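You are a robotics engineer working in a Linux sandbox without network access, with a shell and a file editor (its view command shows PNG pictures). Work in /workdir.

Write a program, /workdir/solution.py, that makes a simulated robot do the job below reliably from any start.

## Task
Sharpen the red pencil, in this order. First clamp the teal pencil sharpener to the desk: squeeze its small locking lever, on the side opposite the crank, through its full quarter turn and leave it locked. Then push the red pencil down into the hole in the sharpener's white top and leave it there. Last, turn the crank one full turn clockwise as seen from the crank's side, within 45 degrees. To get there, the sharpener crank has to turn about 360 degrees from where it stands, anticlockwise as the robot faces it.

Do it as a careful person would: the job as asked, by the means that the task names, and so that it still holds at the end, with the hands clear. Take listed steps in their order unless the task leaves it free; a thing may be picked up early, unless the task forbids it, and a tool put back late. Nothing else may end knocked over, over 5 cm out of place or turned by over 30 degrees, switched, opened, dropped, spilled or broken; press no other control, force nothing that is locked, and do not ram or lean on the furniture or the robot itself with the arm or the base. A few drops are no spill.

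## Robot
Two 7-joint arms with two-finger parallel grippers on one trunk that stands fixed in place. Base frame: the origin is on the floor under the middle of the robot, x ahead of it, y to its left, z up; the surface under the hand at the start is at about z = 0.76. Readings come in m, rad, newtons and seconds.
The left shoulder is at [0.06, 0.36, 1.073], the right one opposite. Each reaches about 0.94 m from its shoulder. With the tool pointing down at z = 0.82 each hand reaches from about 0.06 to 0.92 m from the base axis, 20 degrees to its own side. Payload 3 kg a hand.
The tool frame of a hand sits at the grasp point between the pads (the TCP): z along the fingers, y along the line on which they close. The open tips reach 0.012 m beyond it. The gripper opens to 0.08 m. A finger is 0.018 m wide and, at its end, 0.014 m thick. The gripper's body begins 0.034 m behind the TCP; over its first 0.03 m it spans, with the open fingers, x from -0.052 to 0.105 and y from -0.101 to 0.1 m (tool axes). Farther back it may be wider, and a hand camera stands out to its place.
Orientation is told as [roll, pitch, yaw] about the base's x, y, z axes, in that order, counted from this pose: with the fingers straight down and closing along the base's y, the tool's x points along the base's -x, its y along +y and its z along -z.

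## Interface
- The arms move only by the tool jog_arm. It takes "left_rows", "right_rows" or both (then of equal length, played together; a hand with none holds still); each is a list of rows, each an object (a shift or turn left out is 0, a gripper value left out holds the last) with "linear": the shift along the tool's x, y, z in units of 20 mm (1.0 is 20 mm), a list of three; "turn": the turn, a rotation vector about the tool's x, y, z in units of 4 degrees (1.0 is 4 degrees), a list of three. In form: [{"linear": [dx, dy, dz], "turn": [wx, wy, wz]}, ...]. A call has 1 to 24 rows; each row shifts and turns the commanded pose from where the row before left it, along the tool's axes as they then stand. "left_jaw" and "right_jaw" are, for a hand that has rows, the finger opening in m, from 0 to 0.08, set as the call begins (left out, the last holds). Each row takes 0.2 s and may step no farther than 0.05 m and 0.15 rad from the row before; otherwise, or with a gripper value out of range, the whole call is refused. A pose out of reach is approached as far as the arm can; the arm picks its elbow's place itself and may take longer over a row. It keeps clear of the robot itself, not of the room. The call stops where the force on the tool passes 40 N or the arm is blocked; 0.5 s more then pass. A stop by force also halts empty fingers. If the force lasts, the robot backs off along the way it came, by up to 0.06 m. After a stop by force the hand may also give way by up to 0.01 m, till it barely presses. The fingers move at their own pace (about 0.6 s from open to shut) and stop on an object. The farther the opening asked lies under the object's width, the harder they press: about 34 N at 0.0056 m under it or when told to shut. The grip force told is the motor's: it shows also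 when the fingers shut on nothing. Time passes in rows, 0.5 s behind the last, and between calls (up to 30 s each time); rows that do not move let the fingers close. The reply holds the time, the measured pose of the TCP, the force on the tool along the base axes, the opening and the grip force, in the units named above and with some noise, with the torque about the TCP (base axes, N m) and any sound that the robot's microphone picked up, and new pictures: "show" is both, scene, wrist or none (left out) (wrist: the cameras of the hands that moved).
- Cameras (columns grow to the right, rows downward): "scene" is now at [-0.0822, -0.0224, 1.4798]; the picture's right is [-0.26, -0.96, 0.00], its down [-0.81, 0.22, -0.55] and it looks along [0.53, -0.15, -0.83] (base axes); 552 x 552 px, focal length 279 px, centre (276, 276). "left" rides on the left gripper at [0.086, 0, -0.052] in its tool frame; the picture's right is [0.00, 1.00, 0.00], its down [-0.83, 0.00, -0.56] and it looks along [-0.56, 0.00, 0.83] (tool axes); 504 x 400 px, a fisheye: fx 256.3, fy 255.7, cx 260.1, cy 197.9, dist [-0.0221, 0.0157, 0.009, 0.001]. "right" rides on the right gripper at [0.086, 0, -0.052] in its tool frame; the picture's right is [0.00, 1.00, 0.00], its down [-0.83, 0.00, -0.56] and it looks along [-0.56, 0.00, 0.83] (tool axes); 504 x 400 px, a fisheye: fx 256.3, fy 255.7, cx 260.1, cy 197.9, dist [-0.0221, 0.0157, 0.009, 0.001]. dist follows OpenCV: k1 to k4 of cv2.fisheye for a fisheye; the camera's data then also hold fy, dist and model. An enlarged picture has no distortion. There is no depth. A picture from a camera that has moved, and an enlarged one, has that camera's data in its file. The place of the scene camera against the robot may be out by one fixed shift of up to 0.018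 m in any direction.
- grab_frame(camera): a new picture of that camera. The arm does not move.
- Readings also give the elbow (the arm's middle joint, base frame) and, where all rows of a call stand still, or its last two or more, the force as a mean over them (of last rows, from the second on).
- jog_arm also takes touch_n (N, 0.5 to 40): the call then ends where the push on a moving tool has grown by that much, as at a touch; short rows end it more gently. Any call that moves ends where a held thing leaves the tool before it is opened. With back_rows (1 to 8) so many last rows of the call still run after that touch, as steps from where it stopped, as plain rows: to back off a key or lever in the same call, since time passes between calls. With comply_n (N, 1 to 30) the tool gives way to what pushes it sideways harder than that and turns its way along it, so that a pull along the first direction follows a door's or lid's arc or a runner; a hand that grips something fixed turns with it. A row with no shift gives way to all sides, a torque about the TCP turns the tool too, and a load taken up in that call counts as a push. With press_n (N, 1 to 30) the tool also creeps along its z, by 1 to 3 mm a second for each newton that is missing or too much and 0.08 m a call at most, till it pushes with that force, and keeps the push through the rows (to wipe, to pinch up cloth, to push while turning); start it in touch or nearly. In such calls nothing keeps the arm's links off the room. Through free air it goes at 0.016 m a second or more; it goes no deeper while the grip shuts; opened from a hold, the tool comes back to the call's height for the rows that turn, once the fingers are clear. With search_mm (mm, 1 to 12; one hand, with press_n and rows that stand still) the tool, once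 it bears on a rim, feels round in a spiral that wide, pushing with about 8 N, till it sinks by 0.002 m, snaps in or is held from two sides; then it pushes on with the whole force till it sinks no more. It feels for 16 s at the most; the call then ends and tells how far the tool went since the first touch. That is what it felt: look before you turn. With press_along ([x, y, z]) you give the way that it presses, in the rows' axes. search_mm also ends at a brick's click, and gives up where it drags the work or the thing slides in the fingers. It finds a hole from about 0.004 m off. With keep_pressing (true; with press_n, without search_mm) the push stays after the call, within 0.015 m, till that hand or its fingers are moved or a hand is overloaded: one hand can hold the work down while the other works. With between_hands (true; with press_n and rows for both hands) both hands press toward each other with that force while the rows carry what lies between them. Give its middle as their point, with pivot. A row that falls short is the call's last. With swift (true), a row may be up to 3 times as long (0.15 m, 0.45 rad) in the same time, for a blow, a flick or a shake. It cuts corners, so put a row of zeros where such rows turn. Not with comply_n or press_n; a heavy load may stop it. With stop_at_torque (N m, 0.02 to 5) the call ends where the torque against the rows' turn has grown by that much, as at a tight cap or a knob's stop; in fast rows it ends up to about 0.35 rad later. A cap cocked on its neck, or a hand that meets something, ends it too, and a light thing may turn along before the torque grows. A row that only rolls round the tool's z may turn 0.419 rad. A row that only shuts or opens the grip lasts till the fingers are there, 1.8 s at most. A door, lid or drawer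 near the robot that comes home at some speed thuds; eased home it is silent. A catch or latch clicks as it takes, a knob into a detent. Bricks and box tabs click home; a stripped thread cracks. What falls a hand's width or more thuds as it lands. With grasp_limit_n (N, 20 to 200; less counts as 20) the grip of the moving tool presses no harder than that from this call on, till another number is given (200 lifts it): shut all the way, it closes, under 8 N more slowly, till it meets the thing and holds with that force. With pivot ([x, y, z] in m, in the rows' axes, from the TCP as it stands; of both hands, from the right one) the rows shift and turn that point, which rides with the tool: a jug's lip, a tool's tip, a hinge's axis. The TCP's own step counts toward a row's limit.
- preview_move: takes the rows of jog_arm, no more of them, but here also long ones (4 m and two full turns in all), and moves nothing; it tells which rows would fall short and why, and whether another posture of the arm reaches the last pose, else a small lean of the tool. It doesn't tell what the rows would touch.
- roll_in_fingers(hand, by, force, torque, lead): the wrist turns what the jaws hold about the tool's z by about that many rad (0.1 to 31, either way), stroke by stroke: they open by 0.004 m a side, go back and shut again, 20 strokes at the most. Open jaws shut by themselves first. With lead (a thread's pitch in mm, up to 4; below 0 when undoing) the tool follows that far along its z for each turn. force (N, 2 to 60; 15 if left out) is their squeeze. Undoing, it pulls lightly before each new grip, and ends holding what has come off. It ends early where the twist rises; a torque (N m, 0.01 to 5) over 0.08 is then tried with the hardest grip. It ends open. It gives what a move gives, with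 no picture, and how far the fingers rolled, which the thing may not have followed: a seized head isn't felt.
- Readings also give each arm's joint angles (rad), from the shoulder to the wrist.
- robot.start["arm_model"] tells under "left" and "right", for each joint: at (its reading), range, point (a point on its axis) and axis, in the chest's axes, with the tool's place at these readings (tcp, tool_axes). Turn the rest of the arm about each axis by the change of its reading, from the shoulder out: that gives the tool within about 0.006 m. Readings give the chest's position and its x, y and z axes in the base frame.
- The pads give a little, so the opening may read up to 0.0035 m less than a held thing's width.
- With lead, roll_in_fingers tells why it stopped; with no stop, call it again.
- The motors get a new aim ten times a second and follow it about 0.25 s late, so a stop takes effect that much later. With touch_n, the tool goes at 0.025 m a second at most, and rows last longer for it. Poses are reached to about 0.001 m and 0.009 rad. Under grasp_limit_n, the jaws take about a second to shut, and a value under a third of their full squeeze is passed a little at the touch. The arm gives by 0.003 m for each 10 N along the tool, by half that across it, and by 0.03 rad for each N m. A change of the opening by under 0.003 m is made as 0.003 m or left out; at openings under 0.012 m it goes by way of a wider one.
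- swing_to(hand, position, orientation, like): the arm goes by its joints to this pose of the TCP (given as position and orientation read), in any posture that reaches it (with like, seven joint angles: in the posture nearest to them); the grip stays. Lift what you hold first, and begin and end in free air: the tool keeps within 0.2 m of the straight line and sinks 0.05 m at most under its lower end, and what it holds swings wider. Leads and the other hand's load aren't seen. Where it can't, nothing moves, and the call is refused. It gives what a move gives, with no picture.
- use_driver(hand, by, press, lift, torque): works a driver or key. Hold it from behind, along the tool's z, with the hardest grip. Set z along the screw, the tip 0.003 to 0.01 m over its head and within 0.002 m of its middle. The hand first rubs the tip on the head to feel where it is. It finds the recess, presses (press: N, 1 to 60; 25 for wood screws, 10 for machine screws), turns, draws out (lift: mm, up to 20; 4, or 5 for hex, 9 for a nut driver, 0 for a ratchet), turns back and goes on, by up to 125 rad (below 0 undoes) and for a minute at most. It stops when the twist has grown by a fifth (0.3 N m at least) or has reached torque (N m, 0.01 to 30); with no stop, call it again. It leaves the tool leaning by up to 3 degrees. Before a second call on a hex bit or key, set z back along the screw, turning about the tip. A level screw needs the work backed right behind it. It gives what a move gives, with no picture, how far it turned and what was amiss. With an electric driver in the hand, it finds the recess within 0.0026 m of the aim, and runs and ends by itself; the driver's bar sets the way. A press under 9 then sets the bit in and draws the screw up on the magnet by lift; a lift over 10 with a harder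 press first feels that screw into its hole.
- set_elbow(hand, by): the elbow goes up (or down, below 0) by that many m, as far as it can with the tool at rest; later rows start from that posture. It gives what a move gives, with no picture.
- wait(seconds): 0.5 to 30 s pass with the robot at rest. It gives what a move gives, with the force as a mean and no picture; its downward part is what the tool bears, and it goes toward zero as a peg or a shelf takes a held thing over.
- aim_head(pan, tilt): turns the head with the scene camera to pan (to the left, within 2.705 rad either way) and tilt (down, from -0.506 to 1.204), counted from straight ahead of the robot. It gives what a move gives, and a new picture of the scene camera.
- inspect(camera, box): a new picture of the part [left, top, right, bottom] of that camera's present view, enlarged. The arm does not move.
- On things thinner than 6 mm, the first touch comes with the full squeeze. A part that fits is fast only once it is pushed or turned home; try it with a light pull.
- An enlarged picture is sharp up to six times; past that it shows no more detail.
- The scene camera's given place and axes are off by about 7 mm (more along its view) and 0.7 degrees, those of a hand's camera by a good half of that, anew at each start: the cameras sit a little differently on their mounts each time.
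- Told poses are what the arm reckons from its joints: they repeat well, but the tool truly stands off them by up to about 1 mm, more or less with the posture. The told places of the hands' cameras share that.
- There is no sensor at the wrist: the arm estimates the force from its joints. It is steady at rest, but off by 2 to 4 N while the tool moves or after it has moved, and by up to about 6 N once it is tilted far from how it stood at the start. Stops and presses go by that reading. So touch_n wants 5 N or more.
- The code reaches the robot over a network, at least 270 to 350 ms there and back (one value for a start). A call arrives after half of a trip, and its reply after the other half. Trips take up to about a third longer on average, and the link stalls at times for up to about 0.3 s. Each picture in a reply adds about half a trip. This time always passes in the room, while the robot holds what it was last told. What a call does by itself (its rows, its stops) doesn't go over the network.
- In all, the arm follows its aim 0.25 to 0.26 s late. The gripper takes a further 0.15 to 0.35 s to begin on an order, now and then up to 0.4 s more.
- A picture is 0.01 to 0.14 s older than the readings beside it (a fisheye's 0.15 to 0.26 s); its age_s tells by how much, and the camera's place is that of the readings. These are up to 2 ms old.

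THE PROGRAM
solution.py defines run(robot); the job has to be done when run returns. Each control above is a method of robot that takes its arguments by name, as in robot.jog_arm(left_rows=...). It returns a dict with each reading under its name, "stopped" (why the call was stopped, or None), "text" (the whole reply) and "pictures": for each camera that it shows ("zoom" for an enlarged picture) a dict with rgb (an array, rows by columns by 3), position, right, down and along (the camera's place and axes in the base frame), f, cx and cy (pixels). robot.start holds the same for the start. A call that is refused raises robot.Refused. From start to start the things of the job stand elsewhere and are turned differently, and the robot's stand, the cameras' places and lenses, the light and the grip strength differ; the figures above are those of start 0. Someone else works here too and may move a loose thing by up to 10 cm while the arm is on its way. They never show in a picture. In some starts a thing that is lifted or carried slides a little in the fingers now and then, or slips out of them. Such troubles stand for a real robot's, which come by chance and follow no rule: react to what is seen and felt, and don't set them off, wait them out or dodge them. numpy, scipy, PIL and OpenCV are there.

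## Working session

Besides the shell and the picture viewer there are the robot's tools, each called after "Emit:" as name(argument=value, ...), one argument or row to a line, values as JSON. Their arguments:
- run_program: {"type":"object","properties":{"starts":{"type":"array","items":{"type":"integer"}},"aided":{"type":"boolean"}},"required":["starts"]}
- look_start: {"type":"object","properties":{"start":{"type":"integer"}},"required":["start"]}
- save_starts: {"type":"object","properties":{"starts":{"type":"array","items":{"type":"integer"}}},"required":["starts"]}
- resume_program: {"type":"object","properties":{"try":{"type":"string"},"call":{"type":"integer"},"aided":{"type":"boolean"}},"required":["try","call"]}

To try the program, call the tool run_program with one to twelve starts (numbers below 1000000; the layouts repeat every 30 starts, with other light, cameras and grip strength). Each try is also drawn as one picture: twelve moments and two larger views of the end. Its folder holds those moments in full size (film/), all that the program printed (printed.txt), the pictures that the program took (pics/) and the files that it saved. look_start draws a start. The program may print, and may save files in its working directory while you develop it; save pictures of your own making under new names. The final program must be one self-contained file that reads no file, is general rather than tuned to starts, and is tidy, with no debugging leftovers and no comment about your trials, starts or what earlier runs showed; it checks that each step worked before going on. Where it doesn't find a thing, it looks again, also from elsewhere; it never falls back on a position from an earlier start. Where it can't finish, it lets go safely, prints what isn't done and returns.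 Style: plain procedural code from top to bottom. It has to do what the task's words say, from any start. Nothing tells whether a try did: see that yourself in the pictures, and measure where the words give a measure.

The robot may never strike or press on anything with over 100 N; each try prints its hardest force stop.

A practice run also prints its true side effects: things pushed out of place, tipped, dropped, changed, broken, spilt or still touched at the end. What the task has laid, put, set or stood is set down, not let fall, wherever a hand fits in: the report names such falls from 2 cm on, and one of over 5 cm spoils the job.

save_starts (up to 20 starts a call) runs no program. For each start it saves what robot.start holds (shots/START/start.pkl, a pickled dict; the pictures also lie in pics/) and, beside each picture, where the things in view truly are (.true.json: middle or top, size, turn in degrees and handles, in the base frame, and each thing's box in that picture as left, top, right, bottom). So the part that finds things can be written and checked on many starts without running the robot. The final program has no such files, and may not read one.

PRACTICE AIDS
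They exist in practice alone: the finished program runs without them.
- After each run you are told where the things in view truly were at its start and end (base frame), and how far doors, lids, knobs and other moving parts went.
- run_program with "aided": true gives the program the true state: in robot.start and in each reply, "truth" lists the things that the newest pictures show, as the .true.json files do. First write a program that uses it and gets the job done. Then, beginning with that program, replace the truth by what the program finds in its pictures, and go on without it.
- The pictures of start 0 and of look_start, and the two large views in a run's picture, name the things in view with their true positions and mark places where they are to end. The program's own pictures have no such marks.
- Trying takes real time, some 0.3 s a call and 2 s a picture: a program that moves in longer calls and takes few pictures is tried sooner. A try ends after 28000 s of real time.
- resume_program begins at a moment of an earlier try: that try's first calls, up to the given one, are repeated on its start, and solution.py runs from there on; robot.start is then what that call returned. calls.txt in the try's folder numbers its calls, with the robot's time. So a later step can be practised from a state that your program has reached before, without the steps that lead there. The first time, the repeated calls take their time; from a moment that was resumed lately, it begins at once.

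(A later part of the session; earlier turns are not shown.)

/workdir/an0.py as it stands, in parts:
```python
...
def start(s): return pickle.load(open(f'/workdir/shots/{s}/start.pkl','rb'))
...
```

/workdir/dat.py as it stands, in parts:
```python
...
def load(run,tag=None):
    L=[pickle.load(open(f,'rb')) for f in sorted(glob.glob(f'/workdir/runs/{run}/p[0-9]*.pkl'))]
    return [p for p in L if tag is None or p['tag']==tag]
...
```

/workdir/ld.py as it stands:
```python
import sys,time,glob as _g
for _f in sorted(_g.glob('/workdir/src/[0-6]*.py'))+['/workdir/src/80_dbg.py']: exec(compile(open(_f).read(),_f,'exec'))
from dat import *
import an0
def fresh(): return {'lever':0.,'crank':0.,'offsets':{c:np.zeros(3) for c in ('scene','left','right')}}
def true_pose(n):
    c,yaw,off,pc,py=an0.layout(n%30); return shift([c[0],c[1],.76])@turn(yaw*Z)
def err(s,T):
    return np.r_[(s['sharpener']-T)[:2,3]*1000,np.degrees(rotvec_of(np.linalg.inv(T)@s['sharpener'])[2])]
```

View /workdir/runs/014_start4/film.png

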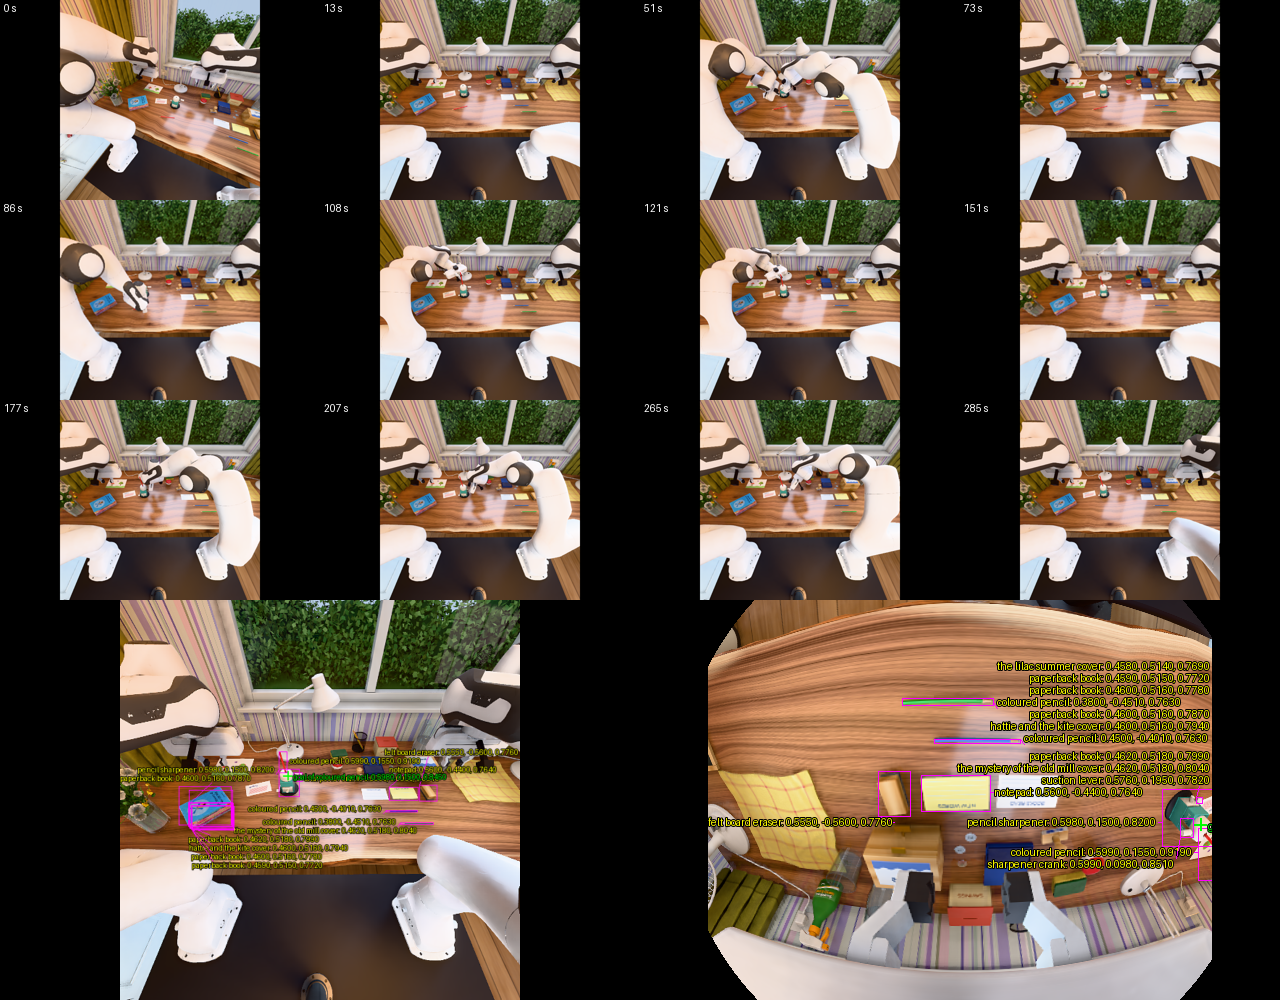

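```bash
cd /workdir && cat runs/014_start4/printed.txt | cut -c1-260; cat an0.py; cat t2.py
```

```text
8 true [0.0, 0.0, ([0.6, 0.15, 0.82], 0.0, 0)]
8 places [-0.41]
8 lever 1.032 left z[-0.71  0.   -0.71] yaw90
28 arrived right [ 0.81  0.6  -0.2   1.77  1.34  0.72 -1.95] [ 0.7  -0.37  0.97]
34 cap 0.0572
36 push 0.435 arm0.3 z[ 0.51  0.16 -0.84] yaw-106 [ 0.17  0.41  0.02  2.17  1.1   0.55 -2.7 ]
43 arrived left [ 0.3   0.41 -0.12  2.16  1.15  0.6  -2.72] [-1.13  0.06  0.57]
50 pushed [4.7, 2.6, 5.9] [85.1, -0.0, ([0.597, 0.15, 0.82], 1.0, 0)]
54 pressed [-2.9, 4.7, 22.8] [ 2.23  2.06 -1.94] [90.0, -0.0, ([0.597, 0.15, 0.82], 1.0, 0)]
72 true [90.0, -0.0, ([0.598, 0.15, 0.82], 1.0, 0)]
72 pick left -1 240.3 miss238.8 lim1.5 | 0 
72 pick left 1 0.07678  | 0 
72 pick right -1 0.2006 lim0.2 | 0.01899 
72 pick right 1 38.65 miss37.1 lim1.5 | 1.215 lim0.5
82 arrived left [ 0.38  0.11  0.15  2.62 -0.03  0.41 -0.72] [-0.49  0.95 -0.2 ]
90 picked 0.0064
94 insert 0  z[ 0.63 -0.78 -0.  ] yaw-140
100 arrived left [ 0.01  0.88  0.04  1.26  1.    2.23 -2.32] [ 0.81  0.01 -1.  ]
100 [([0.598, 0.15, 0.973], 164.0, 90)] [598.7  150.17 973.  ]
100 held [ 0.55  0.4  19.  ] [-0.  0. -1.]
102 [([0.598, 0.15, 0.961], -118.0, 90)] [598.38 149.84 961.83]
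102 held [ 0.38 -0.51  7.83] [-0. -0. -1.]
104 [([0.598, 0.15, 0.962], 160.0, 90)] [598.2  149.98 962.78]
104 held [0.22 0.26 8.78] [ 0.  0. -1.]
108 in 0 [1.0, -0.4, -0.6] [-0.1  0.2 -5. ] [([0.598, 0.15, 0.956], 160.0, 90)]
111 in 1 [0.7, 0.0, -1.5] [ -0.1   0.2 -10.2] [([0.598, 0.15, 0.951], -114.0, 90)]
114 in 2 [0.1, 0.3, -1.3] [ -0.2   0.3 -15. ] [([0.598, 0.15, 0.946], -115.0, 90)]
118 in 3 [0.7, 0.2, -2.0] [ -0.1   0.3 -20.1] [([0.598, 0.15, 0.941], -115.0, 90)]
121 in 4 [1.6, 0.0, -2.0] [ -0.3   0.5 -25. ] [([0.598, 0.15, 0.936], -115.0, 90)]
124 in 5 [0.7, 0.5, -2.5] [ -0.2   0.4 -29.5] [([0.598, 0.15, 0.931], -115.0, 90)]
128 in 6 [0.2, 0.3, -1.2] [ -0.2   0.6 -34.6] [([0.598, 0.15, 0.926], -115.0, 90)]
131 in 7 [0.0, 0.0, -1.3] [ -0.2   0.6 -40. ] [([0.598, 0.15, 0.921], -114.0, 90)]
134 in 8 [-0.4, 1.2, 7.2] [  0.3   0.2 -42.2] [([0.598, 0.15, 0.919], -134.0, 90)]
137 in 9 [-0.1, 1.8, 17.0] [ -0.4  -0.3 -43.2] [([0.598, 0.149, 0.919], -70.0, 90)]
151 crank right False 0.01004 
158 arrived right [ 0.72  0.55 -0.07  1.8   0.24  0.64 -1.12] [ 1.24 -0.79  0.05]
166 stroke z[-0.17  0.07 -0.98] yaw91  0.0131 0.0131 [-3.1, 0.3, 5.7] [90.0, 29.4, ([0.598, 0.15, 0.82], 1.0, 0)]
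177 stroke z[-0.17  0.43 -0.89] yaw91  0.0131 0.0131 [-0.6, 0.3, 5.8] [90.0, 57.8, ([0.598, 0.15, 0.82], 1.0, 0)]
187 stroke z[-0.29  0.47 -0.83] yaw91  0.0133 0.0133 [2.4, 0.3, 3.7] [90.0, 87.8, ([0.598, 0.15, 0.82], 1.0, 0)]
197 stroke z[-0.41  0.45 -0.8 ] yaw91  0.0134 0.0135 [3.2, -1.0, 3.9] [90.0, 118.7, ([0.598, 0.15, 0.82], 1.0, 0)]
207 stroke z[-0.41  0.17 -0.9 ] yaw91  0.0134 0.0134 [5.8, 0.1, 2.9] [90.0, 146.5, ([0.597, 0.15, 0.82], 1.0, 0)]
216 stroke z[-0.41  0.06 -0.91] yaw91  0.0135 0.0134 [5.6, 1.2, 2.4] [90.0, 177.7, ([0.597, 0.15, 0.82], 0.0, 0)]
225 stroke z[-0.41  0.06 -0.91] yaw91  0.0135 0.0135 [4.3, 0.1, 0.3] [90.0, 206.3, ([0.597, 0.15, 0.82], 0.0, 0)]
234 stroke z[-0.41 -0.07 -0.91] yaw91  0.0134 0.0134 [2.4, 3.6, -0.4] [90.0, 237.5, ([0.597, 0.15, 0.82], 0.0, 0)]
244 stroke z[-0.52 -0.01 -0.86] yaw91  0.0134 0.0134 [1.2, 0.3, -1.4] [90.0, 266.4, ([0.597, 0.15, 0.82], 0.0, 0)]
254 stroke z[-0.62 -0.21 -0.76] yaw91  0.0134 0.0134 [-2.6, -3.6, 0.7] [90.0, 297.4, ([0.597, 0.15, 0.82], 1.0, 0)]
265 stroke z[-0.62 -0.06 -0.79] yaw91  0.0135 0.0135 [-2.9, -2.0, 2.6] [90.0, 326.6, ([0.597, 0.15, 0.82], 1.0, 0)]
275 stroke z[-0.62  0.05 -0.79] yaw91  0.0135 0.0135 [-3.0, -2.0, 2.4] [90.0, 360.6, ([0.598, 0.15, 0.82], 1.0, 0)]
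import pickle,json,numpy as np
def layout(s):
    T={}
    for c in ['scene','left','right']:
        for t in json.load(open(f'/workdir/shots/{s}/pics/000_{c}.true.json'))['things']:
            T.setdefault(t['name'],[]).append(t)
    c=np.array(T['sharpener hole'][0]['top']); yaw=np.radians(T['sharpener hole'][0]['yaw']-90)
    off=np.array(T['scribbled card'][0]['centre'])-[0.6,0.26,0.76] if 'scribbled card' in T else np.array(T['rubber stamp'][0]['centre'])-[0.67,-0.27,0.799]
    pen=[t for t in T['coloured pencil'] if not(t['yaw']==90 and t['centre'][1]<-0.33)][0]
    return c,yaw,off,np.array(pen['centre']),np.radians(pen['yaw'])
def start(s): return pickle.load(open(f'/workdir/shots/{s}/start.pkl','rb'))
def seg(P,a,b):
    a=np.array(a);b=np.array(b);t=np.clip((P-a)@(b-a)/((b-a)@(b-a)),0,1);return np.linalg.norm(P-a-t[...,None]*(b-a),axis=-1)
def room(P,off,distance_to):
    P=P-off
    def cyl(x,y,r,top): return distance_to([((x,y,0.76),(r,r,top-0.76),2)],P)
    return {'timer':cyl(.74,-.16,.032,.823),'stamp':cyl(.67,-.27,.03,.838),'sponge':cyl(.86,-.18,.06,.792),
     'lamp':np.minimum.reduce([cyl(.9,.12,.085,.785),seg(P,(.9,.12,.78),(.912,.163,1.03))-.012,seg(P,(.912,.163,1.03),(.83,-.05,1.19))-.01,
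        seg(P,(.826,-.055,1.19),(.82,-.08,1.13))-.035, distance_to([((.82,-.095,1.10),(.072,.072,.025),2)],P)]),
     'books':cyl(.462,.468,.12,.806),'flowers':np.minimum(cyl(.326,.658,.06,.95),distance_to([((.326,.658,1.08),(.19,.105,.13),None)],P)),'box':cyl(.7,-.6,.09,.87),'pens':cyl(.93,-.28,.05,.95),'wall':0.96-P[...,0]}
if __name__=='__main__':
    for s in range(30):
        c,yaw,off,p,py=layout(s); print(s,(c-off)[:2].round(3),off[:2].round(2),round((np.degrees(yaw)+180)%360-180))
from ld import *
import ld
V=[]
for n in (31,44,68,54,36,59):
    L=load(f'016_start{n}'); s=fresh(); T=true_pose(n); P=[p for p in L if p['tag']=='sharp']
    ok=spot_sharpener(s,[p for p in L if p['tag']=='map'][::4])
    fit_sharpener(s,P,0.0015,0.015,np.arange(-9,10,3),True); q=fit_sharpener(s,P,0.0008,0.005,np.arange(-3,4,1),True)
    ds=[]
    for h in SIDE:
        D=np.arange(-16,17,4)*.001; sc=[]
        for d in D:
            tot=0
            for p in P:
                if p['camera']!=h: continue
                c=corrected(p,s['offsets']); c=dict(c,position=c['position']+d*c['along']); pa=patch_of(c,s['sharpener'],0.001,0.004)
                dr=drawing(pa,s['sharpener'],0,0); tot+=match(pa,s['sharpener'],0,0)[0]*(1/(1-d/.3))**2
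            sc.append(tot)
        d=np.interp(peak_of(sc),range(len(D)),D); ds.append(d*1000)
        V+=[(patch_of(dict(corrected(p,s['offsets']),position=corrected(p,s['offsets'])['position']+d*p['along']),s['sharpener'],0.001,0.003),s['sharpener']) for p in P if p['camera']==h]
    print(n,ok,q,err(s,T),np.array(ds))
def total(): return sum(match(pa,T,0,0)[0] for pa,T in V)/len(V)*1e6
def scan(name,kind,ks,vals):
    base=getattr(ld,name); out=[]
    for v in vals:
        m,h=list(base[0]),list(base[1])
        for k in ks:
            if kind=='half': h[k]+=v*.001
            if kind=='hi': h[k]+=v*.0005; m[k]+=v*.0005
            if kind=='lo': h[k]-=v*.0005; m[k]+=v*.0005
        new=(tuple(m),tuple(h),base[2]); setattr(ld,name,new); P0=ld.PAINTED; ld.PAINTED=[(new if a is base else a,c) for a,c in P0]; out.append(total()); ld.PAINTED=P0
    setattr(ld,name,base); print(name,kind,ks,np.array(out)-max(out))
R=[-3,-2,-1,0,1,2,3]
for a in [('HANDLE','hi',[0]),('HANDLE','lo',[0]),('HANDLE','half',[1,2]),('CAP','half',[0,1]),('CAP','hi',[2]),('CROWN','half',[0,1]),('BODY','half',[0]),('BODY','half',[1]),('BODY','hi',[2]),('TRAY','hi',[2]),('TRAY','lo',[2]),('TAB','lo',[0]),('TAB','hi',[0]),('TAB','hi',[2]),('TAB','lo',[2]),('KNOB','lo',[1])]: scan(*a,R)
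```

View /workdir/start0/pics/000_scene.png

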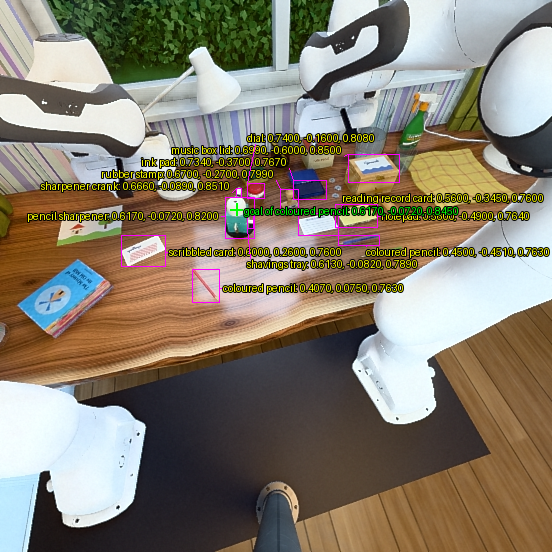

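```bash
cd /workdir && python an0.py | tr '\n' ';'; python - <<'E'
import an0,numpy as np,json
L=[an0.start(n) for n in range(30)]
for h in('left','right'):
    P=np.array([s[h+'_position'] for s in L]); print(h,P.min(0),P.max(0)); O=np.array([s[h+'_orientation'] for s in L]); print(O.min(0),O.max(0))
print(np.ptp([s['chest position'] for s in L],axis=0), L[0].keys())
for t in json.load(open('shots/0/pics/000_right.true.json'))['things']+json.load(open('shots/0/pics/000_left.true.json'))['things']:
    if 'sharp' in t['name'] or 'lever' in t['name']: print(t)
E
grep -i -n 'click\|sound\|thud' runs/014_start4/calls.txt | head; sed -n 20,32p runs/014_start4/calls.txt | cut -c1-250
```

```text
0 [ 0.617 -0.072] [0. 0.] -19;1 [ 0.636 -0.126] [0. 0.] -169;2 [0.637 0.039] [0.   0.05] 83;3 [0.608 0.037] [ 0.05 -0.05] 46;4 [0.6 0.1] [0.   0.05] -90;5 [0.609 0.013] [0. 0.] -146;6 [0.631 0.11 ] [ 0.05 -0.05] 27;7 [0.594 0.058] [0. 0.] -155;8 [ 0.623 -0.091] [0.   0.05] -81;9 [ 0.635 -0.007] [0.   0.05] -160;10 [0.633 0.079] [0.05 0.  ] -90;11 [ 0.618 -0.072] [0.   0.05] -105;12 [0.59  0.085] [0. 0.] -144;13 [0.603 0.029] [ 0.   -0.05] 175;14 [0.625 0.016] [0. 0.] 163;15 [0.606 0.076] [0.   0.05] -20;16 [0.596 0.044] [ 0.   -0.05] 103;17 [0.61  0.052] [0. 0.] -173;18 [0.639 0.045] [ 0.   -0.05] -67;19 [0.636 0.113] [0.   0.05] -22;20 [0.607 0.041] [ 0.05 -0.05] -147;21 [0.643 0.109] [0. 0.] -177;22 [ 0.605 -0.009] [ 0.   -0.05] -132;23 [0.627 0.02 ] [0.   0.05] -125;24 [0.636 0.102] [ 0.  -0.1] 116;25 [0.629 0.005] [0.05 0.  ] 36;26 [0.634 0.038] [0. 0.] 48;27 [ 0.603 -0.009] [0.05 0.  ] -41;28 [0.636 0.044] [0. 0.] -105;29 [0.649 0.038] [0. 0.] -1;left [0.3338 0.0382 1.0567] [0.6518 0.3908 1.1642]
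[-0.002 -0.002 -0.004] [0.002 0.002 0.002]
right [ 0.4056 -0.3465  1.0569] [ 0.6685 -0.0317  1.1652]
[ 0.    -0.002 -0.002] [0.    0.002 0.004]
[0.0004 0.0005 0.0005] dict_keys(['stopped', 'text', 'time_s', 'left_position', 'left_orientation', 'left_contact_force', 'left_ft_torque', 'left_grip_width', 'left_grasp_force', 'left_joint angles', 'left_elbow', 'right_position', 'right_orientation', 'right_contact_force', 'right_ft_torque', 'right_grip_width', 'right_grasp_force', 'right_joint angles', 'right_elbow', 'chest position', 'chest axes', 'head pan, tilt', 'pictures', 'arm_model'])
{'name': 'suction lever', 'centre': [0.575, -0.057, 0.803], 'handles': [[0.57, -0.056, 0.814]], 'moves': 'turns', 'axis': [0.95, -0.32, 0.0], 'pivot': [0.587, -0.062, 0.782], 'now': 0.0, 'shut_open': [0.0, 90.0], 'box': [429, 128, 453, 145]}
{'name': 'sharpener hole', 'top': [0.617, -0.072, 0.845], 'size': [0.01, 0.01], 'yaw': 71.0}
{'name': 'sharpener crank', 'centre': [0.666, -0.089, 0.851], 'handles': [[0.677, -0.093, 0.864]], 'moves': 'turns', 'axis': [-0.95, 0.32, 0.0], 'pivot': [0.647, -0.082, 0.828], 'now': 0.0, 'shut_open': [0.0, 360.0], 'box': [417, 183, 436, 222]}
{'name': 'pencil sharpener', 'centre': [0.617, -0.072, 0.82], 'size': [0.104, 0.104, 0.12], 'yaw': 71.0, 'tilt': 0, 'foot_top_z': [0.76, 0.88], 'box': [387, 116, 467, 199]}
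{'name': 'suction lever', 'centre': [0.575, -0.057, 0.803], 'handles': [[0.57, -0.056, 0.814]], 'moves': 'turns', 'axis': [0.95, -0.32, 0.0], 'pivot': [0.587, -0.062, 0.782], 'now': 0.0, 'shut_open': [0.0, 90.0], 'box': [111, 150, 127, 166]}
{'name': 'sharpener hole', 'top': [0.617, -0.072, 0.845], 'size': [0.01, 0.01], 'yaw': 71.0}
{'name': 'sharpener crank', 'centre': [0.666, -0.089, 0.851], 'handles': [[0.677, -0.093, 0.864]], 'moves': 'turns', 'axis': [-0.95, 0.32, 0.0], 'pivot': [0.647, -0.082, 0.828], 'now': 0.0, 'shut_open': [0.0, 360.0], 'box': [97, 223, 108, 245]}
{'name': 'pencil sharpener', 'centre': [0.617, -0.072, 0.82], 'size': [0.104, 0.104, 0.12], 'yaw': 71.0, 'tilt': 0, 'foot_top_z': [0.76, 0.88], 'box': [80, 137, 157, 226]}
20 58.6 s jog_arm
21 62.8 s jog_arm
22 65.1 s jog_arm
23 68.0 s jog_arm
24 72.1 s jog_arm
25 72.5 s grab_frame
26 73.1 s grab_frame
27 73.7 s grab_frame
28 80.1 s jog_arm
29 82.2 s jog_arm
30 82.6 s grab_frame
31 84.3 s jog_arm
32 86.0 s jog_arm
```

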